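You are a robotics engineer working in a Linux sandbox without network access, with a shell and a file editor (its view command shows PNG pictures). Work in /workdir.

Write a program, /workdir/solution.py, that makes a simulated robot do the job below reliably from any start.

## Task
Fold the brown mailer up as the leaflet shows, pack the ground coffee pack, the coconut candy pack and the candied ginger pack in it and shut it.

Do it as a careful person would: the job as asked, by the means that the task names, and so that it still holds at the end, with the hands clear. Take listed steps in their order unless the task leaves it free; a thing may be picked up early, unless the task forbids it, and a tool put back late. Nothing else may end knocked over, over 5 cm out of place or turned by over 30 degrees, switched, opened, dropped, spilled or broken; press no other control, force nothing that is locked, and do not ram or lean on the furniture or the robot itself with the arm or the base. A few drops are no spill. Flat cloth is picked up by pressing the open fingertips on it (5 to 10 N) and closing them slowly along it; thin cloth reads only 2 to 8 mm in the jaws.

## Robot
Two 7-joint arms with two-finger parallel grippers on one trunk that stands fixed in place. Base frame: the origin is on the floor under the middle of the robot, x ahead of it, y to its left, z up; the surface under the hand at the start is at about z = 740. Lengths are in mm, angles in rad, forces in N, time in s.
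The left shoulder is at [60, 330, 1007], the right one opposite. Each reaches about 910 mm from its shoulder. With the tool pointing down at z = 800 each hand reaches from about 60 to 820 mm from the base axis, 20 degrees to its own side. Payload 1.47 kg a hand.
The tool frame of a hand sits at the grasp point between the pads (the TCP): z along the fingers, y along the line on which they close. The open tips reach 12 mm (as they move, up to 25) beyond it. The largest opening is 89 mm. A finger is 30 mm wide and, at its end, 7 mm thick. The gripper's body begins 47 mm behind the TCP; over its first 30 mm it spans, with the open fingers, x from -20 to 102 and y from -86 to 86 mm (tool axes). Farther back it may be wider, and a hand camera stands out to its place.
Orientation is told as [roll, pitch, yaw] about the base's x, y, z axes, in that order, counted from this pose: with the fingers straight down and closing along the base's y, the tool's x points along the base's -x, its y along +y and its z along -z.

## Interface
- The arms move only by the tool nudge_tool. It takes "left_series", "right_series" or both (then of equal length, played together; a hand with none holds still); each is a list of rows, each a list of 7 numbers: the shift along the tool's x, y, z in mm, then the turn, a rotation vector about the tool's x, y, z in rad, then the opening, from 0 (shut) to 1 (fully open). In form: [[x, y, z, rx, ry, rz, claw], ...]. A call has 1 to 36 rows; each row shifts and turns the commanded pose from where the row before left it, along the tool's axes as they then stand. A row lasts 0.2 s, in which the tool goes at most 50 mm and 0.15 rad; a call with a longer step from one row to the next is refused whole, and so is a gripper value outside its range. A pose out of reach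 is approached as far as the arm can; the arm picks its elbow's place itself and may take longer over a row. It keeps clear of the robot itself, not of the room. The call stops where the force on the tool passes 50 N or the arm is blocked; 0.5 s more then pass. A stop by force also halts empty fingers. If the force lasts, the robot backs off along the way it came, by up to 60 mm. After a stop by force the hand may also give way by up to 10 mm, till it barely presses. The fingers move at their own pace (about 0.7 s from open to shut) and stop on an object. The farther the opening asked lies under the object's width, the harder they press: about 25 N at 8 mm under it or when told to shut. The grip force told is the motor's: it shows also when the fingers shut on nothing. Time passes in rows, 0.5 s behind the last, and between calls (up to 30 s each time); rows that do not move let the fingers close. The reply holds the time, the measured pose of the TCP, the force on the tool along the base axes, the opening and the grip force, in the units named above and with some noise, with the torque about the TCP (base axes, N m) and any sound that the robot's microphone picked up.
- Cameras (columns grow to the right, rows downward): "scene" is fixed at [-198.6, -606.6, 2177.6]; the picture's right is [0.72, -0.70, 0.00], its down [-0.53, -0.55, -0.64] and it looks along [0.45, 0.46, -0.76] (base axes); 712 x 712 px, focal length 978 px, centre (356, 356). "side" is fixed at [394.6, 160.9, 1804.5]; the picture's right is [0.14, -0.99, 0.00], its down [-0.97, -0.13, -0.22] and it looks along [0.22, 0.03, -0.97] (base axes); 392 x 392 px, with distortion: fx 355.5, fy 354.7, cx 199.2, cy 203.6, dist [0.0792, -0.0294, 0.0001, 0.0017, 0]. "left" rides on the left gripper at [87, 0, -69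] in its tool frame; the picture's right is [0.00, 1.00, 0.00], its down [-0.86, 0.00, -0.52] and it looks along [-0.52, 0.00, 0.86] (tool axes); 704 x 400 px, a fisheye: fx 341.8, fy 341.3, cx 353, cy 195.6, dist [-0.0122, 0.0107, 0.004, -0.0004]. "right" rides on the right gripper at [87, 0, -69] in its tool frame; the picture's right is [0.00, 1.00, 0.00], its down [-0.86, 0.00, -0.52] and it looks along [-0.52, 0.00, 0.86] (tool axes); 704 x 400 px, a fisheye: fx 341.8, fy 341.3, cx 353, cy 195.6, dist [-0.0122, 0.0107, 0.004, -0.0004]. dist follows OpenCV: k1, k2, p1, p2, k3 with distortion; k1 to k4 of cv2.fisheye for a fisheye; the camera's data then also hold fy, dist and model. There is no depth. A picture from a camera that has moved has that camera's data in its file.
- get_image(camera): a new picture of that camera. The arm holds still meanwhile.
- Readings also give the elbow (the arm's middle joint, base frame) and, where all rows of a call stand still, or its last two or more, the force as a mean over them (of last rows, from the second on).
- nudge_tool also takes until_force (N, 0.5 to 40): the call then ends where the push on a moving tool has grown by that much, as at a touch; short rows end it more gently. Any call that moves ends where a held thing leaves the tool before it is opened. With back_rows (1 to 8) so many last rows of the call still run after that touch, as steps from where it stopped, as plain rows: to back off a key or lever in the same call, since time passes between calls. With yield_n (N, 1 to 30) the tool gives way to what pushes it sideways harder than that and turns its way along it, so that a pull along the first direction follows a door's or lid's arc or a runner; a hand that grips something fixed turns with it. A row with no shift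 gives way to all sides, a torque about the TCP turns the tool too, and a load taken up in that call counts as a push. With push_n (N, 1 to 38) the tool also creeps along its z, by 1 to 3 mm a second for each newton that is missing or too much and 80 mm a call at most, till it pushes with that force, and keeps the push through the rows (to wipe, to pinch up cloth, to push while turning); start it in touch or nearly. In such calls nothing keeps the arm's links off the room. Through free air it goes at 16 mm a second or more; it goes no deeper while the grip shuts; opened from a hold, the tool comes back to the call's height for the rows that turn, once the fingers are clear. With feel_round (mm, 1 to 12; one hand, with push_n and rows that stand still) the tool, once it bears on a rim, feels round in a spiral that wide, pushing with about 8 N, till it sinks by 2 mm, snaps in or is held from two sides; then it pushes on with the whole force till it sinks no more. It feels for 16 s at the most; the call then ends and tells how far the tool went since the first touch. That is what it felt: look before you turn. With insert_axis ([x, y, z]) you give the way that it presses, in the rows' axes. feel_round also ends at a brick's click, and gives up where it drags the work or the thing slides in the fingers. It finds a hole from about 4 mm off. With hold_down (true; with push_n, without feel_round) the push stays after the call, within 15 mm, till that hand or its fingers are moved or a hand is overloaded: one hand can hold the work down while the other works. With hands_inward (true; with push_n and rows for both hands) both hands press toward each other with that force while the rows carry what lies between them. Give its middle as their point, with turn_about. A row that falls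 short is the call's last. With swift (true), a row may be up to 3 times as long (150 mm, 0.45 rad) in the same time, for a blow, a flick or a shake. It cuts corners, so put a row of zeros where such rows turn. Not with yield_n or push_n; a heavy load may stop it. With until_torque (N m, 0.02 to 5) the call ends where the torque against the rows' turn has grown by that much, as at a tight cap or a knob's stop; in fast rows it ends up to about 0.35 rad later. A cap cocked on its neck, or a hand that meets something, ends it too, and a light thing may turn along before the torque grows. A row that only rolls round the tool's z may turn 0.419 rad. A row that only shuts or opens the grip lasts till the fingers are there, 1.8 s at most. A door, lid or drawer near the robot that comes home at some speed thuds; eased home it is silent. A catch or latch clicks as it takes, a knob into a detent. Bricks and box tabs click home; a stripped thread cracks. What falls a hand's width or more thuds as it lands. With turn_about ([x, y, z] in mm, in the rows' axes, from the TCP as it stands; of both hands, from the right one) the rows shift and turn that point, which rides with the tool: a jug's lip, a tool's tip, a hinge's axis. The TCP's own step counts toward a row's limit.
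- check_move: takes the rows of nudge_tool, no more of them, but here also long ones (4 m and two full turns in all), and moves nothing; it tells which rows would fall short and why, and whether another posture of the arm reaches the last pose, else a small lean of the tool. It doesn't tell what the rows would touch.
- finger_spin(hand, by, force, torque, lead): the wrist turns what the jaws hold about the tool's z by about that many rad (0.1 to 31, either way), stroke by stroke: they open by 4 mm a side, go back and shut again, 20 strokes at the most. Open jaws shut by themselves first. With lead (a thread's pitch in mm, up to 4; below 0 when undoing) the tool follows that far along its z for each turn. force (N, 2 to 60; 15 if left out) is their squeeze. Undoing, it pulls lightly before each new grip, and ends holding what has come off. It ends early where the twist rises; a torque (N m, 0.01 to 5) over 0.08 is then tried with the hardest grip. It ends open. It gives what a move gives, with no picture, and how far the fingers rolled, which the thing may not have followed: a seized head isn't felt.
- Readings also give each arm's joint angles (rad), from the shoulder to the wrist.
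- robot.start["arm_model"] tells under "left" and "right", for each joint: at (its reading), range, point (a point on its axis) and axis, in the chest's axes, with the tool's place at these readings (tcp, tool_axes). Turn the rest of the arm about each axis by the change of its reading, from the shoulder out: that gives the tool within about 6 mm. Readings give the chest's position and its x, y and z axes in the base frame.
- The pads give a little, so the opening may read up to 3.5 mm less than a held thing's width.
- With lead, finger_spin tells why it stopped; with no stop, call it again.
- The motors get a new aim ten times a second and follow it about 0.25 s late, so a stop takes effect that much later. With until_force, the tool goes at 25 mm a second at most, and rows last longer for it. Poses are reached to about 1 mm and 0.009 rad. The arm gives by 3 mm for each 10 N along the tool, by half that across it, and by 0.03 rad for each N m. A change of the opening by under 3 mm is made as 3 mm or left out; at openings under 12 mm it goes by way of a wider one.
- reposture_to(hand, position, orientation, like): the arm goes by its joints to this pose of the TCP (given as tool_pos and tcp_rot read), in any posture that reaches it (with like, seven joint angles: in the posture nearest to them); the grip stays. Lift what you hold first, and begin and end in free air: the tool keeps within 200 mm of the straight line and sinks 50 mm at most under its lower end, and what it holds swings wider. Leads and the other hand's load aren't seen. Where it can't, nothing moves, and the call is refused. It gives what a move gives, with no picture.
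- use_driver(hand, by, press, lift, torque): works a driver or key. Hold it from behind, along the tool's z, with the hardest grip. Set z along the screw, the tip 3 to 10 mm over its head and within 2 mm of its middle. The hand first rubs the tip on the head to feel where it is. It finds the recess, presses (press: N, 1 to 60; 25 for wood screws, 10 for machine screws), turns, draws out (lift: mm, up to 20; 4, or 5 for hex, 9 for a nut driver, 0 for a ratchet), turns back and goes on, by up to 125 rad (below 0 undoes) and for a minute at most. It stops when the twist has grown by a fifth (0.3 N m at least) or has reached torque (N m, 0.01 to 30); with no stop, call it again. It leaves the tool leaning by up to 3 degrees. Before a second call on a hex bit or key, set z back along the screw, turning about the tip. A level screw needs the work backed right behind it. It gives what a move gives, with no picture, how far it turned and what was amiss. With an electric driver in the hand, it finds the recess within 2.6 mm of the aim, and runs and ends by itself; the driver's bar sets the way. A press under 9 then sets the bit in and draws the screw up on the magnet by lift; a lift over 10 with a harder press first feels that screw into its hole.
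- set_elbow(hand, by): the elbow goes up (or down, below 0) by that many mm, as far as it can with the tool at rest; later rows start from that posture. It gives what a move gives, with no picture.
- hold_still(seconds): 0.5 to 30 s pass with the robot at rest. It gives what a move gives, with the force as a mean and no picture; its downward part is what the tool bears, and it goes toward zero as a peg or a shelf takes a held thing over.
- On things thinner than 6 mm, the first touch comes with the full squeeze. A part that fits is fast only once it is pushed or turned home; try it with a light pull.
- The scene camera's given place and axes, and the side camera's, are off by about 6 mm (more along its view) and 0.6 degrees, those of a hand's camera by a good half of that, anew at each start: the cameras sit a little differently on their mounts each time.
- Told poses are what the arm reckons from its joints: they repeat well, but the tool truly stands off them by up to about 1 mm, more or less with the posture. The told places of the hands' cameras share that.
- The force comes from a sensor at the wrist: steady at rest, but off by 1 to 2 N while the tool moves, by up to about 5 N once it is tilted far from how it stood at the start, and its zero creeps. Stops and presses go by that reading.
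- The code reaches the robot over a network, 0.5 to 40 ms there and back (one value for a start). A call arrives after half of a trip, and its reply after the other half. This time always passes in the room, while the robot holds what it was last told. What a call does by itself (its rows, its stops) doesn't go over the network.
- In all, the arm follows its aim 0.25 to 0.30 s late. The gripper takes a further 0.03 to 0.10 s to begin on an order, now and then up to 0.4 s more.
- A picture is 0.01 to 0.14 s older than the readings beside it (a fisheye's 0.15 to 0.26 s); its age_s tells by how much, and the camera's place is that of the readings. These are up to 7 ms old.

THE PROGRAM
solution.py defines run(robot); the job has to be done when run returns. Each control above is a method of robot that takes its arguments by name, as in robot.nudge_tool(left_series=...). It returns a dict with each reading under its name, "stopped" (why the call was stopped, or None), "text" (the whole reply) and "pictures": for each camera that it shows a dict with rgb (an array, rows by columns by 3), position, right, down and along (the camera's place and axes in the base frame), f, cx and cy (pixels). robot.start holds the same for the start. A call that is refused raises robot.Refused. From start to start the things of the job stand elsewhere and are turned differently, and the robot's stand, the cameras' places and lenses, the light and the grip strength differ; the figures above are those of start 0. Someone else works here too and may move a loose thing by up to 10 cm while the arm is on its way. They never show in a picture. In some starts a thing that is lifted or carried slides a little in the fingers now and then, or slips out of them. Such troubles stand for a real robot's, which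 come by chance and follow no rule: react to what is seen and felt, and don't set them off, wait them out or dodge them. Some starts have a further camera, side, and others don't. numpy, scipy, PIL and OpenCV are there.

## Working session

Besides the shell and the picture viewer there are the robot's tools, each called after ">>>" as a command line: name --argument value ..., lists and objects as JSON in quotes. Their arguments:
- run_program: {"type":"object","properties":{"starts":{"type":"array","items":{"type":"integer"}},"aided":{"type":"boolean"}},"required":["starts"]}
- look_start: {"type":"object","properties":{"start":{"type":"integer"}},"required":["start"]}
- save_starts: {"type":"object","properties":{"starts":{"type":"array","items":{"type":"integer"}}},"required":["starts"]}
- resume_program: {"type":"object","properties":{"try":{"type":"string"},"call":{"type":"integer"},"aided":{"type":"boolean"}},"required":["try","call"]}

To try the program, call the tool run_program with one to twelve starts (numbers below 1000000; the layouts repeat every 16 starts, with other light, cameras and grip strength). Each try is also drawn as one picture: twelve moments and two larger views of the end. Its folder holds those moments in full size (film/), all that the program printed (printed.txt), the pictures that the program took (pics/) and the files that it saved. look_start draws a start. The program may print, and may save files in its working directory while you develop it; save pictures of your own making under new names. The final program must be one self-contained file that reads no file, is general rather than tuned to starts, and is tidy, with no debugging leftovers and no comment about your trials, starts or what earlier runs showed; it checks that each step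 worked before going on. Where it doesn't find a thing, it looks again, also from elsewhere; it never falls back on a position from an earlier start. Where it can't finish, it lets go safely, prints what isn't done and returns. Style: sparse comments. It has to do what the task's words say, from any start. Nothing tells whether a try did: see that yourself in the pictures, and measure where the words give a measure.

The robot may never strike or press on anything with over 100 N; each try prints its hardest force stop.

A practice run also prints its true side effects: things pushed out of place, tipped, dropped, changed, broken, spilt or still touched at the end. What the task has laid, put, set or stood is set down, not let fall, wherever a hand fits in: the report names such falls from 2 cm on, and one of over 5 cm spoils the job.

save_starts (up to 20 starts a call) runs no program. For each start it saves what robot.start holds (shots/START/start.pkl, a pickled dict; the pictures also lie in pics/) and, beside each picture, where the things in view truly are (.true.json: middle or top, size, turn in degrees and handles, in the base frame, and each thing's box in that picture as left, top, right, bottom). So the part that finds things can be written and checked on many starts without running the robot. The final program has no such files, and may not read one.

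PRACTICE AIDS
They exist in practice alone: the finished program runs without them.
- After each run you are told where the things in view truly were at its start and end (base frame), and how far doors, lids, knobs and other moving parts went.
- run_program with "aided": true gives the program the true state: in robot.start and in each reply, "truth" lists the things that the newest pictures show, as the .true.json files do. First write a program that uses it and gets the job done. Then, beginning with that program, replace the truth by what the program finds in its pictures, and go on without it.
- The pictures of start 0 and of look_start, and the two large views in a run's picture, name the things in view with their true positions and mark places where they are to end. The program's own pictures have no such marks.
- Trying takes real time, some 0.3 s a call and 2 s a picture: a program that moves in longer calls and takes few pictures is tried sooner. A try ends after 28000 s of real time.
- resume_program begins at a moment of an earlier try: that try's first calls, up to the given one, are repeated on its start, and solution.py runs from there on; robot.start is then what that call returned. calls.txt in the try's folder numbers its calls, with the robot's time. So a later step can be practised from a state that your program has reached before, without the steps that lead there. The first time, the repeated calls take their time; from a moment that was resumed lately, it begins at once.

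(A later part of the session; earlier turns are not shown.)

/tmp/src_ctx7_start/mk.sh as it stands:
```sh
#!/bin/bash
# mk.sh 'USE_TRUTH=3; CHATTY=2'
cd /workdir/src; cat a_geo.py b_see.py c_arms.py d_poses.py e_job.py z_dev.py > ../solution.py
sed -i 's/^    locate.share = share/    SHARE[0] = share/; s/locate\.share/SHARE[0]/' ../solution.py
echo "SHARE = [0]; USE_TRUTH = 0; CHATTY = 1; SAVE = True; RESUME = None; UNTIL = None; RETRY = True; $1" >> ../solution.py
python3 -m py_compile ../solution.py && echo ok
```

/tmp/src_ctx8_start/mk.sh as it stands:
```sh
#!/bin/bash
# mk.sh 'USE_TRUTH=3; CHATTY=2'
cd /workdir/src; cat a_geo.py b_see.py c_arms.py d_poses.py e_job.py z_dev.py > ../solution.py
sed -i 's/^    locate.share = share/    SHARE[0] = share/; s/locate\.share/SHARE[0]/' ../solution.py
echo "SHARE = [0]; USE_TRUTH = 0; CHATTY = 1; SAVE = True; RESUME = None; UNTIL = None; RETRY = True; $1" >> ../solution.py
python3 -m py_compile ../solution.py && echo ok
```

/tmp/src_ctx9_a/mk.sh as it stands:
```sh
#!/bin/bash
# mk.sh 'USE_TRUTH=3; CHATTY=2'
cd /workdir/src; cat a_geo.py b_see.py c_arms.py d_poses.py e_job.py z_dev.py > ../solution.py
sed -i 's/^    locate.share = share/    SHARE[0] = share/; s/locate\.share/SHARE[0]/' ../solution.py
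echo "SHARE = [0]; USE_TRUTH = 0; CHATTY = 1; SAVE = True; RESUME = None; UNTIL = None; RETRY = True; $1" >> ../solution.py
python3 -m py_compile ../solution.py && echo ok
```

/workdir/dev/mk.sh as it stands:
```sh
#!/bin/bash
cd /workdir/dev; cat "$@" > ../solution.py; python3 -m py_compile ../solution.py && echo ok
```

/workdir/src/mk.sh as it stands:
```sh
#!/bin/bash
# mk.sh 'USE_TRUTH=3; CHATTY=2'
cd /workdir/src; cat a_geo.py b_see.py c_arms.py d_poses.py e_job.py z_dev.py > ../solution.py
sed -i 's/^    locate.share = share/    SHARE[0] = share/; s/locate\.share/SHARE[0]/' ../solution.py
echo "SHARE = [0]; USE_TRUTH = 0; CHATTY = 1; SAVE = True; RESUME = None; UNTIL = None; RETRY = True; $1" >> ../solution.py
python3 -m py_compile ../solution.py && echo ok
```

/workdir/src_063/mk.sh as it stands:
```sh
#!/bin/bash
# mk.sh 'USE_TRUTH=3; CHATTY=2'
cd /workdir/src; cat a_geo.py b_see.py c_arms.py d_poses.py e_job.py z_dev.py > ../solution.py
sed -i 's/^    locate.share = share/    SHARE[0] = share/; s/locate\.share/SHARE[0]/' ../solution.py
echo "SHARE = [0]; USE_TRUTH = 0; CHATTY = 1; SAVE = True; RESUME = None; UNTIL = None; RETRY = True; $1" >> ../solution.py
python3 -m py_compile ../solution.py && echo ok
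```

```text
truly, at the start (base frame, mm): brown mailer middle [685.0, -60.0, 741.0], turned 104.0 degrees; ground coffee pack middle [687.0, 341.0, 751.0], turned 26.0 degrees; brown mailer inside top [682.0, -61.0, 743.0], turned 104.0 degrees; coconut candy pack middle [880.0, -351.0, 751.0], turned -165.0 degrees; candied ginger pack middle [668.0, -361.0, 751.0], turned -4.0 degrees; brown mailer right lid wing middle [508.0, 10.0, 741.0], turned to 0.0 degrees (shut 90.0, open 0.0); brown mailer right back ear middle [582.0, 40.0, 741.0], turned to 0.0 degrees (shut 90.0, open 0.0); brown mailer right inner wall middle [640.0, 123.0, 741.0], turned to 0.0 degrees (shut 90.0, open 0.0); brown mailer right wall top middle [647.0, 95.0, 741.0], turned to 0.0 degrees (shut 90.0, open 0.0); brown mailer right outer wall middle [654.0, 66.0, 741.0], turned to -0.0 degrees (shut 90.0, open 0.0); brown mailer tuck flap middle [465.0, -115.0, 741.0], turned to -0.0 degrees (shut 90.0, open 0.0); brown mailer lid middle [535.0, -98.0, 741.0], turned to -0.0 degrees (shut 90.0, open 0.0); brown mailer left lid wing middle [562.0, -206.0, 741.0], turned to 0.0 degrees (shut 90.0, open 0.0); brown mailer back wall middle [610.0, -79.0, 741.0], turned to -0.0 degrees (shut 90.0, open 0.0); brown mailer right front ear middle [730.0, 77.0, 741.0], turned to -0.0 degrees (shut 90.0, open 0.0); brown mailer left back ear middle [640.0, -198.0, 741.0], turned to 0.0 degrees (shut 90.0, open 0.0)
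truly, at the end (base frame, mm): brown mailer middle [622.0, -9.0, 741.0], turned -91.0 degrees; ground coffee pack middle [627.0, 47.0, 754.0], turned -91.0 degrees; brown mailer inside top [626.0, -9.0, 743.0], turned -91.0 degrees; coconut candy pack middle [630.0, -66.0, 754.0], turned -92.0 degrees; candied ginger pack middle [628.0, -10.0, 754.0], turned 88.0 degrees; brown mailer right wall top middle [620.0, -109.0, 794.0], turned to 93.1 degrees (shut 90.0, open 0.0); brown mailer left wall top middle [624.0, 91.0, 794.0], turned to 92.0 degrees (shut 90.0, open 0.0); brown mailer right front ear middle [590.0, -109.0, 767.0], turned to 89.4 degrees (shut 90.0, open 0.0); brown mailer left front ear middle [595.0, 91.0, 767.0], turned to 89.4 degrees (shut 90.0, open 0.0); brown mailer right outer wall middle [620.0, -113.0, 768.0], turned to 89.5 degrees (shut 90.0, open 0.0); brown mailer right lid wing middle [621.0, -100.0, 773.0], turned to 94.8 degrees (shut 90.0, open 0.0); brown mailer right inner wall middle [620.0, -106.0, 768.0], turned to 86.1 degrees (shut 90.0, open 0.0); brown mailer left lid wing middle [625.0, 81.0, 773.0], turned to 94.7 degrees (shut 90.0, open 0.0); brown mailer left outer wall middle [624.0, 94.0, 768.0], turned to 89.5 degrees (shut 90.0, open 0.0); brown mailer left inner wall middle [624.0, 87.0, 769.0], turned to 87.2 degrees (shut 90.0, open 0.0); brown mailer right back ear middle [649.0, -110.0, 766.0], turned to 89.4 degrees (shut 90.0, open 0.0)
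truly, parts that move: brown mailer right lid wing turns from 90 (shut) to 0 (open) degrees: 0 at the start, 0 to 163.1 on the way, 94.8 at the end; brown mailer right back ear turns from 90 (shut) to 0 (open) degrees: 0 at the start, -1 to 150.7 on the way, 89.4 at the end; brown mailer right inner wall turns from 90 (shut) to 0 (open) degrees: 0 at the start, 0 to 110.1 on the way, 86.1 at the end; brown mailer right wall top turns from 90 (shut) to 0 (open) degrees: 0 at the start, 0 to 99 on the way, 93.1 at the end; brown mailer right outer wall turns from 90 (shut) to 0 (open) degrees: -0 at the start, -0 to 90.5 on the way, 89.5 at the end; brown mailer tuck flap turns from 90 (shut) to 0 (open) degrees: -0 at the start, -0 to 114.9 on the way, 88 at the end; brown mailer lid turns from 90 (shut) to 0 (open) degrees: -0 at the start, -12.1 to 91.5 on the way, 91.5 at the end; brown mailer left lid wing turns from 90 (shut) to 0 (open) degrees: 0 at the start, 0 to 162.5 on the way, 94.7 at the end
The mailer is packed and shut.

start 2007: the program ran to its end; ended at 1116 s after 604 calls; force stops 0; side effects: none; picture: runs/066_start2007/film.png
truly, at the start (base frame, mm): brown mailer middle [572.0, 72.0, 741.0], turned -87.0 degrees; ground coffee pack middle [580.0, 370.0, 751.0], turned 35.0 degrees; brown mailer inside top [576.0, 72.0, 743.0], turned -87.0 degrees; coconut candy pack middle [694.0, -144.0, 751.0], turned -159.0 degrees; candied ginger pack middle [524.0, -211.0, 751.0], turned 161.0 degrees; brown mailer left front ear middle [490.0, 191.0, 741.0], turned to -0.0 degrees (shut 90.0, open 0.0); brown mailer left wall top middle [565.0, 232.0, 741.0], turned to -0.0 degrees (shut 90.0, open 0.0); brown mailer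 left inner wall middle [564.0, 261.0, 741.0], turned to 0.0 degrees (shut 90.0, open 0.0); brown mailer left outer wall middle [567.0, 202.0, 741.0], turned to -0.0 degrees (shut 90.0, open 0.0); brown mailer right front ear middle [501.0, -53.0, 741.0], turned to -0.0 degrees (shut 90.0, open 0.0); brown mailer right inner wall middle [581.0, -117.0, 741.0], turned to 0.0 degrees (shut 90.0, open 0.0); brown mailer right wall top middle [579.0, -88.0, 741.0], turned to 0.0 degrees (shut 90.0, open 0.0); brown mailer right outer wall middle [578.0, -58.0, 741.0], turned to -0.0 degrees (shut 90.0, open 0.0); brown mailer front wall middle [495.0, 69.0, 741.0], turned to 0.0 degrees (shut 90.0, open 0.0); brown mailer left back ear middle [644.0, 198.0, 741.0], turned to 0.0 degrees (shut 90.0, open 0.0); brown mailer right back ear middle [654.0, -47.0, 741.0], turned to 0.0 degrees (shut 90.0, open 0.0)
truly, at the end (base frame, mm): brown mailer middle [529.0, -4.0, 741.0], turned -90.0 degrees; ground coffee pack middle [536.0, 52.0, 754.0], turned -91.0 degrees; coconut candy pack middle [535.0, -60.0, 754.0], turned -90.0 degrees; candied ginger pack middle [535.0, -5.0, 754.0], turned -90.0 degrees; brown mailer right wall top middle [529.0, -104.0, 794.0], turned to 93.2 degrees (shut 90.0, open 0.0); brown mailer left wall top middle [530.0, 96.0, 795.0], turned to 87.4 degrees (shut 90.0, open 0.0); brown mailer left front ear middle [500.0, 96.0, 767.0], turned to 89.4 degrees (shut 90.0, open 0.0); brown mailer right outer wall middle [529.0, -108.0, 768.0], turned to 89.5 degrees (shut 90.0, open 0.0); brown mailer right lid wing middle [529.0, -94.0, 773.0], turned to 95.9 degrees (shut 90.0, open 0.0); brown mailer left outer wall middle [530.0, 99.0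, 768.0], turned to 89.5 degrees (shut 90.0, open 0.0); brown mailer left lid wing middle [530.0, 85.0, 773.0], turned to 97.7 degrees (shut 90.0, open 0.0); brown mailer right inner wall middle [529.0, -101.0, 768.0], turned to 86.1 degrees (shut 90.0, open 0.0); brown mailer left inner wall middle [530.0, 92.0, 769.0], turned to 91.8 degrees (shut 90.0, open 0.0); brown mailer right back ear middle [557.0, -105.0, 766.0], turned to 89.4 degrees (shut 90.0, open 0.0); brown mailer left back ear middle [558.0, 96.0, 766.0], turned to 89.4 degrees (shut 90.0, open 0.0); brown mailer lid middle [530.0, -4.0, 792.0], turned to 91.4 degrees (shut 90.0, open 0.0)
truly, parts that move: brown mailer left front ear turns from 90 (shut) to 0 (open) degrees: -0 at the start, -9.3 to 158 on the way, 89.4 at the end; brown mailer left wall top turns from 90 (shut) to 0 (open) degrees: -0 at the start, -0.2 to 88.9 on the way, 87.4 at the end; brown mailer left inner wall turns from 90 (shut) to 0 (open) degrees: 0 at the start, 0 to 110.8 on the way, 91.8 at the end; brown mailer left outer wall turns from 90 (shut) to 0 (open) degrees: -0 at the start, -0 to 91.6 on the way, 89.5 at the end; brown mailer right front ear turns from 90 (shut) to 0 (open) degrees: -0 at the start, -9.3 to 158.1 on the way, 89.4 at the end; brown mailer right inner wall turns from 90 (shut) to 0 (open) degrees: 0 at the start, 0 to 111 on the way, 86.1 at the end; brown mailer right wall top turns from 90 (shut) to 0 (open) degrees: 0 at the start, 0 to 99.1 on the way, 93.2 at the end; brown mailer right outer wall turns from 90 (shut) to 0 (open) degrees: -0 at the start, -0 to 90.5 on the way, 89.5 at the end
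The mailer is packed and shut.

start 2009: the program ran to its end; ended at 1157 s after 650 calls; force stops 0; side effects: none; picture: runs/066_start2009/film.png
truly, at the start (base frame, mm): brown mailer middle [650.0, -45.0, 741.0], turned 89.0 degrees; ground coffee pack middle [547.0, 319.0, 751.0], turned 15.0 degrees; brown mailer inside top [646.0, -45.0, 743.0], turned 89.0 degrees; coconut candy pack middle [457.0, -234.0, 751.0], turned -149.0 degrees; candied ginger pack middle [655.0, -343.0, 751.0], turned 124.0 degrees; brown mailer right lid wing middle [496.0, 68.0, 741.0], turned to 0.0 degrees (shut 90.0, open 0.0); brown mailer right back ear middle [575.0, 78.0, 741.0], turned to 0.0 degrees (shut 90.0, open 0.0); brown mailer tuck flap middle [422.0, -42.0, 741.0], turned to -0.0 degrees (shut 90.0, open 0.0); brown mailer lid middle [495.0, -43.0, 741.0], turned to -0.0 degrees (shut 90.0, open 0.0); brown mailer right wall top middle [652.0, 115.0, 741.0], turned to 0.0 degrees (shut 90.0, open 0.0); brown mailer right inner wall middle [652.0, 144.0, 741.0], turned to 0.0 degrees (shut 90.0, open 0.0); brown mailer right outer wall middle [652.0, 85.0, 741.0], turned to -0.0 degrees (shut 90.0, open 0.0); brown mailer back wall middle [571.0, -44.0, 741.0], turned to -0.0 degrees (shut 90.0, open 0.0); brown mailer left lid wing middle [493.0, -154.0, 741.0], turned to 0.0 degrees (shut 90.0, open 0.0); brown mailer left back ear middle [571.0, -166.0, 741.0], turned to 0.0 degrees (shut 90.0, open 0.0); brown mailer right front ear middle [728.0, 76.0, 741.0], turned to -0.0 degrees (shut 90.0, open 0.0)
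truly, at the end (base frame, mm): brown mailer middle [493.0, -11.0, 742.0], turned -89.0 degrees; ground coffee pack middle [496.0, 45.0, 754.0], turned -89.0 degrees; brown mailer inside top [497.0, -11.0, 743.0], turned -89.0 degrees; coconut candy pack middle [501.0, -67.0, 754.0], turned -89.0 degrees; candied ginger pack middle [500.0, -13.0, 754.0], turned -88.0 degrees; brown mailer left wall top middle [491.0, 89.0, 794.0], turned to 94.9 degrees (shut 90.0, open 0.0); brown mailer right wall top middle [495.0, -111.0, 794.0], turned to 93.1 degrees (shut 90.0, open 0.0); brown mailer right front ear middle [466.0, -112.0, 767.0], turned to 89.4 degrees (shut 90.0, open 0.0); brown mailer left front ear middle [462.0, 89.0, 767.0], turned to 89.4 degrees (shut 90.0, open 0.0); brown mailer left outer wall middle [491.0, 93.0, 768.0], turned to 89.5 degrees (shut 90.0, open 0.0); brown mailer right lid wing middle [496.0, -102.0, 773.0], turned to 92.0 degrees (shut 90.0, open 0.0); brown mailer left lid wing middle [492.0, 79.0, 773.0], turned to 96.3 degrees (shut 90.0, open 0.0); brown mailer right outer wall middle [495.0, -114.0, 768.0], turned to 89.5 degrees (shut 90.0, open 0.0); brown mailer left inner wall middle [491.0, 86.0, 768.0], turned to 84.3 degrees (shut 90.0, open 0.0); brown mailer right inner wall middle [495.0, -107.0, 768.0], turned to 86.1 degrees (shut 90.0, open 0.0); brown mailer left back ear middle [520.0, 90.0, 766.0], turned to 89.4 degrees (shut 90.0, open 0.0)
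truly, parts that move: brown mailer right lid wing turns from 90 (shut) to 0 (open) degrees: 0 at the start, 0 to 162.7 on the way, 92 at the end; brown mailer right back ear turns from 90 (shut) to 0 (open) degrees: 0 at the start, -1 to 153.3 on the way, 89.4 at the end; brown mailer tuck flap turns from 90 (shut) to 0 (open) degrees: -0 at the start, -0 to 114.1 on the way, 88.1 at the end; brown mailer lid turns from 90 (shut) to 0 (open) degrees: -0 at the start, -11.7 to 91.4 on the way, 91.4 at the end; brown mailer right wall top turns from 90 (shut) to 0 (open) degrees: 0 at the start, 0 to 99.1 on the way, 93.1 at the end; brown mailer right inner wall turns from 90 (shut) to 0 (open) degrees: 0 at the start, 0 to 110 on the way, 86.1 at the end; brown mailer right outer wall turns from 90 (shut) to 0 (open) degrees: -0 at the start, -0 to 90.5 on the way, 89.5 at the end; brown mailer back wall turns from 90 (shut) to 0 (open) degrees: -0 at the start, -0 to 141 on the way, 91.3 at the end
The mailer is packed and shut.

start 2011: the program ran to its end; ended at 1131 s after 621 calls; force stops 0; side effects: none; picture: runs/066_start2011/film.png
truly, at the start (base frame, mm): brown mailer middle [552.0, 119.0, 741.0], turned -135.0 degrees; ground coffee pack middle [494.0, 332.0, 751.0], turned -118.0 degrees; brown mailer inside top [555.0, 116.0, 743.0], turned -135.0 degrees; coconut candy pack middle [538.0, -194.0, 751.0], turned 68.0 degrees; candied ginger pack middle [682.0, -264.0, 751.0], turned 18.0 degrees; brown mailer front wall middle [496.0, 173.0, 741.0], turned to 0.0 degrees (shut 90.0, open 0.0); brown mailer right front ear middle [411.0, 85.0, 741.0], turned to -0.0 degrees (shut 90.0, open 0.0); brown mailer right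 outer wall middle [461.0, 26.0, 741.0], turned to -0.0 degrees (shut 90.0, open 0.0); brown mailer right wall top middle [440.0, 5.0, 741.0], turned to 0.0 degrees (shut 90.0, open 0.0); brown mailer left front ear middle [583.0, 260.0, 741.0], turned to -0.0 degrees (shut 90.0, open 0.0); brown mailer right inner wall middle [419.0, -16.0, 741.0], turned to 0.0 degrees (shut 90.0, open 0.0); brown mailer right back ear middle [521.0, -22.0, 741.0], turned to 0.0 degrees (shut 90.0, open 0.0); brown mailer right lid wing middle [585.0, -69.0, 741.0], turned to 0.0 degrees (shut 90.0, open 0.0); brown mailer back wall middle [608.0, 64.0, 741.0], turned to -0.0 degrees (shut 90.0, open 0.0); brown mailer left outer wall middle [643.0, 212.0, 741.0], turned to -0.0 degrees (shut 90.0, open 0.0); brown mailer left wall top middle [664.0, 233.0, 741.0], turned to -0.0 degrees (shut 90.0, open 0.0)
truly, at the end (base frame, mm): brown mailer middle [492.0, -9.0, 741.0], turned -90.0 degrees; ground coffee pack middle [492.0, 48.0, 754.0], turned 90.0 degrees; coconut candy pack middle [498.0, -64.0, 754.0], turned -89.0 degrees; candied ginger pack middle [498.0, -9.0, 754.0], turned 90.0 degrees; brown mailer right wall top middle [492.0, -109.0, 794.0], turned to 93.4 degrees (shut 90.0, open 0.0); brown mailer left wall top middle [491.0, 92.0, 794.0], turned to 91.6 degrees (shut 90.0, open 0.0); brown mailer right front ear middle [463.0, -109.0, 767.0], turned to 89.4 degrees (shut 90.0, open 0.0); brown mailer left front ear middle [462.0, 91.0, 767.0], turned to 89.4 degrees (shut 90.0, open 0.0); brown mailer right lid wing middle [493.0, -100.0, 773.0], turned to 91.5 degrees (shut 90.0, open 0.0); brown mailer right outer wall middle [492.0, -112.0, 768.0], turned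 to 89.5 degrees (shut 90.0, open 0.0); brown mailer left outer wall middle [491.0, 95.0, 768.0], turned to 89.5 degrees (shut 90.0, open 0.0); brown mailer left lid wing middle [492.0, 82.0, 773.0], turned to 95.5 degrees (shut 90.0, open 0.0); brown mailer right inner wall middle [492.0, -105.0, 768.0], turned to 85.8 degrees (shut 90.0, open 0.0); brown mailer left inner wall middle [491.0, 88.0, 769.0], turned to 87.6 degrees (shut 90.0, open 0.0); brown mailer left back ear middle [520.0, 92.0, 766.0], turned to 89.4 degrees (shut 90.0, open 0.0); brown mailer right back ear middle [521.0, -109.0, 766.0], turned to 89.4 degrees (shut 90.0, open 0.0)
truly, parts that move: brown mailer front wall turns from 90 (shut) to 0 (open) degrees: 0 at the start, 0 to 138.7 on the way, 89.2 at the end; brown mailer right front ear turns from 90 (shut) to 0 (open) degrees: -0 at the start, -8.5 to 159.5 on the way, 89.4 at the end; brown mailer right outer wall turns from 90 (shut) to 0 (open) degrees: -0 at the start, -0 to 90.5 on the way, 89.5 at the end; brown mailer right wall top turns from 90 (shut) to 0 (open) degrees: 0 at the start, -0.1 to 98.6 on the way, 93.4 at the end; brown mailer left front ear turns from 90 (shut) to 0 (open) degrees: -0 at the start, -8.5 to 162.8 on the way, 89.4 at the end; brown mailer right inner wall turns from 90 (shut) to 0 (open) degrees: 0 at the start, 0 to 110.2 on the way, 85.8 at the end; brown mailer right back ear turns from 90 (shut) to 0 (open) degrees: 0 at the start, -1.3 to 154.1 on the way, 89.4 at the end; brown mailer right lid wing turns from 90 (shut) to 0 (open) degrees: 0 at the start, 0 to 162.4 on the way, 91.5 at the end
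The mailer is packed and shut.

start 2012: the program ran to its end; ended at 1070 s after 585 calls; force stops 0; side effects: none; picture: runs/066_start2012/film.png
truly, at the start (base frame, mm): brown mailer middle [518.0, -87.0, 741.0], turned -87.0 degrees; ground coffee pack middle [441.0, 233.0, 751.0], turned 163.0 degrees; brown mailer inside top [522.0, -87.0, 743.0], turned -87.0 degrees; coconut candy pack middle [475.0, -390.0, 751.0], turned -26.0 degrees; candied ginger pack middle [602.0, -340.0, 751.0], turned 120.0 degrees; brown mailer left front ear middle [435.0, 31.0, 741.0], turned to -0.0 degrees (shut 90.0, open 0.0); brown mailer left wall top middle [510.0, 72.0, 741.0], turned to -0.0 degrees (shut 90.0, open 0.0); brown mailer left outer wall middle [511.0, 43.0, 741.0], turned to -0.0 degrees (shut 90.0, open 0.0); brown mailer left inner wall middle [508.0, 101.0, 741.0], turned to 0.0 degrees (shut 90.0, open 0.0); brown mailer left back ear middle [588.0, 39.0, 741.0], turned to 0.0 degrees (shut 90.0, open 0.0); brown mailer front wall middle [441.0, -92.0, 741.0], turned to 0.0 degrees (shut 90.0, open 0.0); brown mailer back wall middle [596.0, -83.0, 741.0], turned to -0.0 degrees (shut 90.0, open 0.0); brown mailer left lid wing middle [667.0, 32.0, 741.0], turned to 0.0 degrees (shut 90.0, open 0.0); brown mailer right inner wall middle [529.0, -276.0, 741.0], turned to 0.0 degrees (shut 90.0, open 0.0); brown mailer right wall top middle [527.0, -247.0, 741.0], turned to 0.0 degrees (shut 90.0, open 0.0); brown mailer lid middle [673.0, -79.0, 741.0], turned to -0.0 degrees (shut 90.0, open 0.0)
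truly, at the end (base frame, mm): brown mailer middle [489.0, -7.0, 741.0], turned -91.0 degrees; ground coffee pack middle [494.0, 50.0, 754.0], turned 88.0 degrees; brown mailer inside top [493.0, -7.0, 743.0], turned -91.0 degrees; coconut candy pack middle [494.0, -63.0, 754.0], turned 89.0 degrees; candied ginger pack middle [495.0, -8.0, 754.0], turned -91.0 degrees; brown mailer right wall top middle [486.0, -107.0, 794.0], turned to 93.1 degrees (shut 90.0, open 0.0); brown mailer left wall top middle [491.0, 93.0, 794.0], turned to 91.6 degrees (shut 90.0, open 0.0); brown mailer right front ear middle [457.0, -106.0, 767.0], turned to 89.4 degrees (shut 90.0, open 0.0); brown mailer left front ear middle [462.0, 94.0, 767.0], turned to 89.4 degrees (shut 90.0, open 0.0); brown mailer right outer wall middle [486.0, -110.0, 768.0], turned to 89.5 degrees (shut 90.0, open 0.0); brown mailer right lid wing middle [487.0, -97.0, 773.0], turned to 95.5 degrees (shut 90.0, open 0.0); brown mailer right inner wall middle [486.0, -103.0, 768.0], turned to 86.1 degrees (shut 90.0, open 0.0); brown mailer left lid wing middle [492.0, 83.0, 773.0], turned to 94.9 degrees (shut 90.0, open 0.0); brown mailer left outer wall middle [491.0, 97.0, 768.0], turned to 89.5 degrees (shut 90.0, open 0.0); brown mailer left inner wall middle [491.0, 89.0, 769.0], turned to 87.6 degrees (shut 90.0, open 0.0); brown mailer right back ear middle [515.0, -108.0, 766.0], turned to 89.4 degrees (shut 90.0, open 0.0)
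truly, parts that move: brown mailer left front ear turns from 90 (shut) to 0 (open) degrees: -0 at the start, -7.9 to 160.4 on the way, 89.4 at the end; brown mailer left wall top turns from 90 (shut) to 0 (open) degrees: -0 at the start, -0.2 to 98.6 on the way, 91.6 at the end; brown mailer left outer wall turns from 90 (shut) to 0 (open) degrees: -0 at the start, -0.1 to 90.5 on the way, 89.5 at the end; brown mailer left inner wall turns from 90 (shut) to 0 (open) degrees: 0 at the start, 0 to 110.3 on the way, 87.6 at the end; brown mailer left back ear turns from 90 (shut) to 0 (open) degrees: 0 at the start, -9.8 to 153.4 on the way, 89.4 at the end; brown mailer front wall turns from 90 (shut) to 0 (open) degrees: 0 at the start, 0 to 138.5 on the way, 89.2 at the end; brown mailer back wall turns from 90 (shut) to 0 (open) degrees: -0 at the start, -0 to 140.7 on the way, 91.3 at the end; brown mailer left lid wing turns from 90 (shut) to 0 (open) degrees: 0 at the start, 0 to 162.9 on the way, 94.9 at the end
The mailer is packed and shut.

start 2013: the program ran to its end; ended at 1193 s after 648 calls; force stops 0; side effects: none; picture: runs/066_start2013/film.png
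truly, at the start (base frame, mm): brown mailer middle [582.0, 19.0, 741.0], turned -101.0 degrees; ground coffee pack middle [569.0, 350.0, 751.0], turned 164.0 degrees; brown mailer inside top [586.0, 18.0, 743.0], turned -101.0 degrees; coconut candy pack middle [636.0, -279.0, 751.0], turned -58.0 degrees; candied ginger pack middle [728.0, -189.0, 751.0], turned 103.0 degrees; brown mailer front wall middle [506.0, 34.0, 741.0], turned to 0.0 degrees (shut 90.0, open 0.0); brown mailer left front ear middle [531.0, 154.0, 741.0], turned to -0.0 degrees (shut 90.0, open 0.0); brown mailer right front ear middle [483.0, -86.0, 741.0], turned to -0.0 degrees (shut 90.0, open 0.0); brown mailer left outer wall middle [607.0, 146.0, 741.0], turned to -0.0 degrees (shut 90.0, open 0.0); brown mailer left wall top middle [613.0, 176.0, 741.0], turned to -0.0 degrees (shut 90.0, open 0.0); brown mailer left inner wall middle [619.0, 204.0, 741.0], turned to 0.0 degrees (shut 90.0, open 0.0); brown mailer right outer wall middle [557.0, -109.0, 741.0], turned to -0.0 degrees (shut 90.0, open 0.0)
truly, at the end (base frame, mm): brown mailer middle [539.0, 5.0, 741.0], turned -87.0 degrees; ground coffee pack middle [542.0, 62.0, 754.0], turned 93.0 degrees; brown mailer inside top [543.0, 5.0, 743.0], turned -87.0 degrees; coconut candy pack middle [545.0, -50.0, 754.0], turned 93.0 degrees; candied ginger pack middle [544.0, 5.0, 754.0], turned -87.0 degrees; brown mailer left wall top middle [534.0, 105.0, 794.0], turned to 93.1 degrees (shut 90.0, open 0.0); brown mailer right wall top middle [543.0, -95.0, 794.0], turned to 92.1 degrees (shut 90.0, open 0.0); brown mailer left front ear middle [505.0, 103.0, 767.0], turned to 89.4 degrees (shut 90.0, open 0.0); brown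 mailer right front ear middle [514.0, -97.0, 767.0], turned to 89.4 degrees (shut 90.0, open 0.0); brown mailer left outer wall middle [534.0, 108.0, 768.0], turned to 89.5 degrees (shut 90.0, open 0.0); brown mailer left lid wing middle [536.0, 94.0, 773.0], turned to 98.5 degrees (shut 90.0, open 0.0); brown mailer left inner wall middle [535.0, 101.0, 768.0], turned to 86.1 degrees (shut 90.0, open 0.0); brown mailer right lid wing middle [544.0, -85.0, 773.0], turned to 95.6 degrees (shut 90.0, open 0.0); brown mailer right outer wall middle [544.0, -99.0, 768.0], turned to 89.5 degrees (shut 90.0, open 0.0); brown mailer right inner wall middle [543.0, -92.0, 769.0], turned to 87.1 degrees (shut 90.0, open 0.0); brown mailer left back ear middle [563.0, 106.0, 766.0], turned to 89.4 degrees (shut 90.0, open 0.0)
truly, parts that move: brown mailer front wall turns from 90 (shut) to 0 (open) degrees: 0 at the start, 0 to 137.8 on the way, 89.2 at the end; brown mailer left front ear turns from 90 (shut) to 0 (open) degrees: -0 at the start, -6.5 to 155.8 on the way, 89.4 at the end; brown mailer right front ear turns from 90 (shut) to 0 (open) degrees: -0 at the start, -6.5 to 160.4 on the way, 89.4 at the end; brown mailer left outer wall turns from 90 (shut) to 0 (open) degrees: -0 at the start, -0 to 90.5 on the way, 89.5 at the end; brown mailer left wall top turns from 90 (shut) to 0 (open) degrees: -0 at the start, -0.2 to 98.7 on the way, 93.1 at the end; brown mailer left inner wall turns from 90 (shut) to 0 (open) degrees: 0 at the start, 0 to 110.6 on the way, 86.1 at the end; brown mailer right outer wall turns from 90 (shut) to 0 (open) degrees: -0 at the start, -0 to 90.5 on the way, 89.5 at the end; brown mailer right inner wall turns from 90 (shut) to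 0 (open) degrees: 0 at the start, 0 to 109.6 on the way, 87.1 at the end
Trying to fold the left wing: the left wing stands at 78 degrees only
The mailer is packed and shut.

start 2014: the program ran to its end; ended at 1172 s after 654 calls; force stops 0; side effects: none; picture: runs/066_start2014/film.png
truly, at the start (base frame, mm): brown mailer middle [459.0, -26.0, 741.0], turned -96.0 degrees; ground coffee pack middle [480.0, 271.0, 751.0], turned 76.0 degrees; brown mailer inside top [463.0, -27.0, 743.0], turned -96.0 degrees; coconut candy pack middle [561.0, -276.0, 751.0], turned -162.0 degrees; candied ginger pack middle [761.0, -184.0, 751.0], turned 12.0 degrees; brown mailer left wall top middle [475.0, 133.0, 741.0], turned to 0.0 degrees (shut 90.0, open 0.0); brown mailer left outer wall middle [472.0, 103.0, 741.0], turned to -0.0 degrees (shut 90.0, open 0.0); brown mailer left inner wall middle [477.0, 162.0, 741.0], turned to 0.0 degrees (shut 90.0, open 0.0); brown mailer left front ear middle [395.0, 103.0, 741.0], turned to -0.0 degrees (shut 90.0, open 0.0); brown mailer left back ear middle [547.0, 88.0, 741.0], turned to 0.0 degrees (shut 90.0, open 0.0); brown mailer right inner wall middle [440.0, -214.0, 741.0], turned to 0.0 degrees (shut 90.0, open 0.0); brown mailer right wall top middle [443.0, -185.0, 741.0], turned to 0.0 degrees (shut 90.0, open 0.0); brown mailer right outer wall middle [446.0, -156.0, 741.0], turned to -0.0 degrees (shut 90.0, open 0.0); brown mailer right front ear middle [371.0, -141.0, 741.0], turned to -0.0 degrees (shut 90.0, open 0.0); brown mailer front wall middle [381.0, -19.0, 741.0], turned to -0.0 degrees (shut 90.0, open 0.0); brown mailer right back ear middle [523.0, -156.0, 741.0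], turned to 0.0 degrees (shut 90.0, open 0.0)
truly, at the end (base frame, mm): brown mailer middle [501.0, -13.0, 742.0], turned -89.0 degrees; ground coffee pack middle [506.0, 42.0, 754.0], turned -89.0 degrees; brown mailer inside top [505.0, -13.0, 743.0], turned -89.0 degrees; coconut candy pack middle [508.0, -69.0, 754.0], turned -90.0 degrees; candied ginger pack middle [507.0, -14.0, 754.0], turned 91.0 degrees; brown mailer left wall top middle [499.0, 88.0, 794.0], turned to 94.9 degrees (shut 90.0, open 0.0); brown mailer right wall top middle [502.0, -113.0, 794.0], turned to 93.3 degrees (shut 90.0, open 0.0); brown mailer left front ear middle [470.0, 87.0, 767.0], turned to 89.4 degrees (shut 90.0, open 0.0); brown mailer right front ear middle [473.0, -113.0, 767.0], turned to 89.4 degrees (shut 90.0, open 0.0); brown mailer left outer wall middle [499.0, 91.0, 768.0], turned to 89.5 degrees (shut 90.0, open 0.0); brown mailer left lid wing middle [500.0, 77.0, 773.0], turned to 96.3 degrees (shut 90.0, open 0.0); brown mailer right lid wing middle [503.0, -105.0, 773.0], turned to 89.4 degrees (shut 90.0, open 0.0); brown mailer right outer wall middle [502.0, -116.0, 768.0], turned to 89.5 degrees (shut 90.0, open 0.0); brown mailer left inner wall middle [499.0, 84.0, 768.0], turned to 84.3 degrees (shut 90.0, open 0.0); brown mailer right inner wall middle [502.0, -109.0, 768.0], turned to 85.9 degrees (shut 90.0, open 0.0); brown mailer left back ear middle [528.0, 88.0, 766.0], turned to 89.4 degrees (shut 90.0, open 0.0)
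truly, parts that move: brown mailer left wall top turns from 90 (shut) to 0 (open) degrees: 0 at the start, -0.2 to 98.6 on the way, 94.9 at the end; brown mailer left outer wall turns from 90 (shut) to 0 (open) degrees: -0 at the start, -0.1 to 90.5 on the way, 89.5 at the end; brown mailer left inner wall turns from 90 (shut) to 0 (open) degrees: 0 at the start, 0 to 110.2 on the way, 84.3 at the end; brown mailer left front ear turns from 90 (shut) to 0 (open) degrees: -0 at the start, -6.1 to 160.8 on the way, 89.4 at the end; brown mailer left back ear turns from 90 (shut) to 0 (open) degrees: 0 at the start, -10.1 to 155 on the way, 89.4 at the end; brown mailer right inner wall turns from 90 (shut) to 0 (open) degrees: 0 at the start, 0 to 110.5 on the way, 85.9 at the end; brown mailer right wall top turns from 90 (shut) to 0 (open) degrees: 0 at the start, -0.1 to 98.8 on the way, 93.3 at the end; brown mailer right outer wall turns from 90 (shut) to 0 (open) degrees: -0 at the start, -0 to 90.5 on the way, 89.5 at the end
Trying to set the coconut pack aside: the coconut pack slipped
Trying to fold the right wing: the right wing stands at 83 degrees only
The mailer is packed and shut.
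```

View /workdir/runs/066_start2005/film.png

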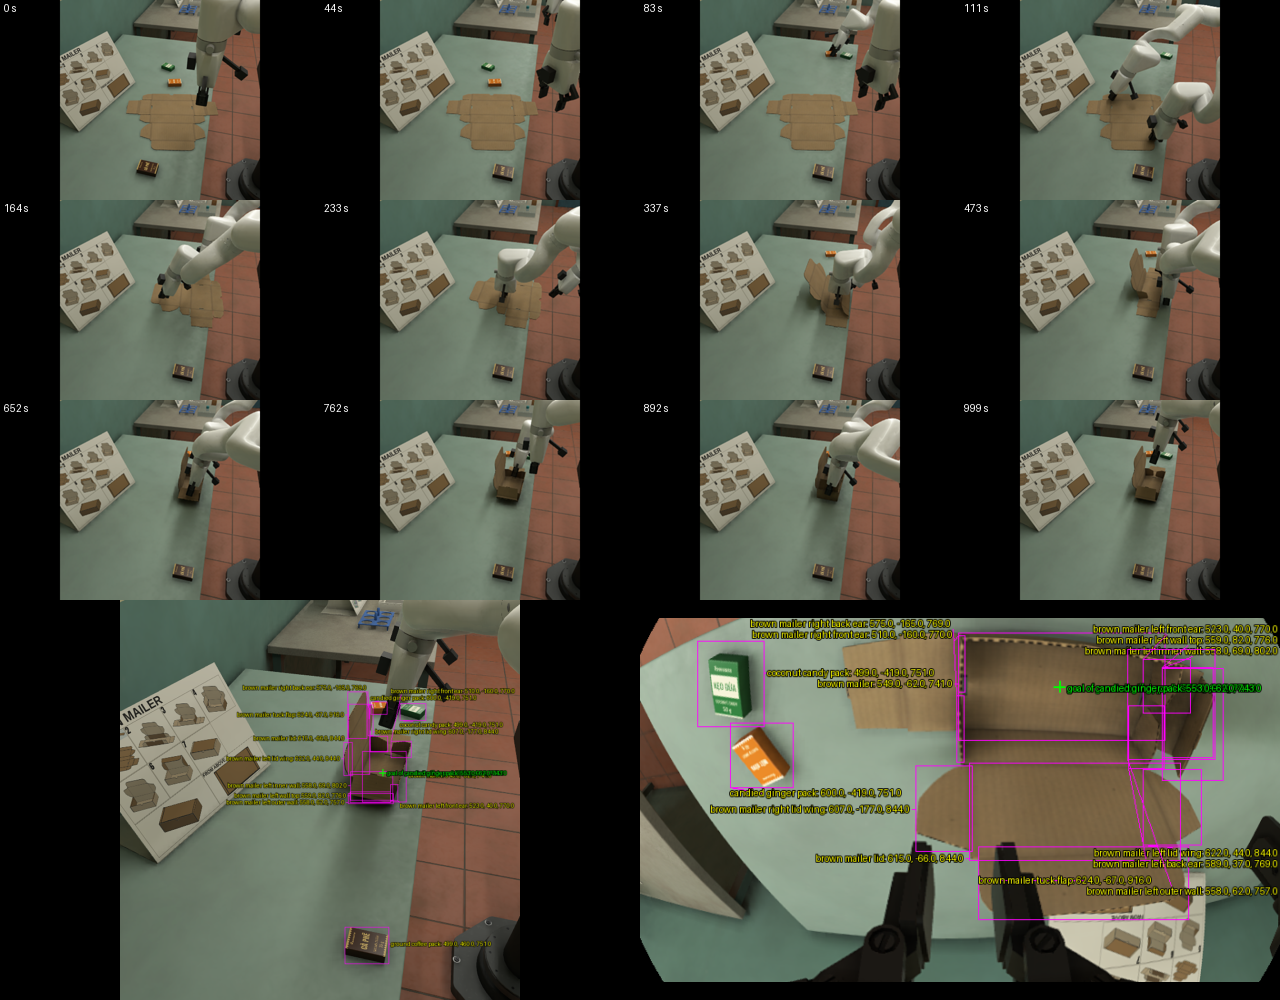

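```bash
cd /workdir/runs/066_start2005 && ls . film | head -40; ls pics | wc -l; grep -n "reposture" calls.txt; sed -n '330,470p' calls.txt | awk '{printf "%s:%s%s ", $1,$2,substr($4,1,1)} END {print ""}'; ls pics | grep png | tr '\n' ' '
```

```text
.:
calls.txt
film
film.png
pics
printed.txt
solution.py

film:
00_0s.png
01_44s.png
02_83s.png
03_111s.png
04_164s.png
05_233s.png
06_337s.png
07_473s.png
08_652s.png
09_762s.png
10_892s.png
11_999s.png
134
5:5 9.7 s reposture_to
58:58 96.5 s reposture_to
195:195 302.2 s reposture_to
268:268 454.5 s reposture_to
282:282 501.4 s reposture_to
302:302 531.0 s reposture_to
316:316 578.1 s reposture_to
349:349 618.8 s reposture_to
373:373 670.9 s reposture_to
403:403 708.7 s reposture_to
431:431 755.2 s reposture_to
460:460 792.0 s reposture_to
489:489 839.7 s reposture_to
518:518 876.1 s reposture_to
561:561 936.8 s reposture_to
591:591 974.8 s reposture_to
330:597.0n 331:598.5n 332:599.2n 333:600.2n 334:600.9n 335:602.6n 336:604.0n 337:605.3n 338:606.6n 339:607.8n 340:609.1n 341:609.8n 342:610.6n 343:610.6g 344:612.2n 345:613.1n 346:613.9n 347:613.9g 348:616.4n 349:618.8r 350:621.5n 351:623.0n 352:625.6n 353:626.9n 354:629.0n 355:634.6n 356:642.3n 357:643.5n 358:648.0n 359:650.6n 360:651.9n 361:653.2n 362:654.0n 363:654.7n 364:656.0n 365:657.2n 366:658.9n 367:659.7n 368:661.2n 369:662.5n 370:664.8n 371:666.1n 372:668.4n 373:670.9r 374:673.2n 375:673.3g 376:673.3g 377:675.2n 378:677.4n 379:679.1n 380:680.5n 381:681.8n 382:682.9n 383:684.1n 384:685.2n 385:686.3n 386:687.3n 387:688.2n 388:690.1n 389:691.7n 390:692.4n 391:693.4n 392:694.1n 393:695.8n 394:697.2n 395:698.5n 396:699.6n 397:700.8n 398:702.3n 399:703.0n 400:703.8n 401:703.8g 402:706.4n 403:708.7r 404:711.6n 405:713.8n 406:717.9n 407:718.6n 408:719.5n 409:722.5n 410:724.0n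 411:725.8n 412:727.5n 413:730.0n 414:731.5n 415:732.6n 416:734.0n 417:734.9n 418:735.7n 419:737.0n 420:738.1n 421:739.1n 422:740.6n 423:741.7n 424:743.5n 425:744.2n 426:745.9n 427:747.1n 428:749.0n 429:750.3n 430:752.6n 431:755.2r 432:757.5n 433:757.5g 434:757.6g 435:759.4n 436:761.7n 437:763.4n 438:764.7n 439:766.1n 440:767.2n 441:768.4n 442:769.5n 443:770.6n 444:771.6n 445:773.5n 446:775.2n 447:776.0n 448:776.9n 449:777.6n 450:779.4n 451:780.7n 452:782.0n 453:783.2n 454:784.3n 455:785.6n 456:786.4n 457:787.1n 458:787.1g 459:789.6n 460:792.0r 461:794.7n 462:796.8n 463:800.2n 464:801.0n 465:801.9n 466:805.4n 467:806.9n 468:809.1n 469:810.9n 470:811.8n 
000_left.png 000_right.png 000_scene.png 000_side.png 001_left.png 002_right.png 008_left.png 009_right.png 013_left.png 014_right.png 017_left.png 018_right.png 023_left.png 039_right.png 056_right.png 074_left.png 075_right.png 102_left.png 103_right.png 129_left.png 130_right.png 157_left.png 158_right.png 161_left.png 162_right.png 166_left.png 167_right.png 170_left.png 171_right.png 175_left.png 176_right.png 180_left.png 181_right.png 193_right.png 214_right.png 229_left.png 230_right.png 233_left.png 234_right.png 247_right.png 261_left.png 262_right.png 274_right.png 289_left.png 290_right.png 300_left.png 305_left.png 325_left.png 326_right.png 337_right.png 342_right.png 361_left.png 362_right.png 387_left.png 391_left.png 421_left.png 422_right.png 448_left.png 481_left.png 482_right.png 507_left.png 541_left.png 542_right.png 567_left.png 615_left.png 616_right.png 642_left.png # NOTES (dev only)
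```

```bash
cd /workdir && src/mk.sh "USE_TRUTH=0; CHATTY=1; RETRY=False; UNTIL='fold the right side'"
```

```text
ok
```

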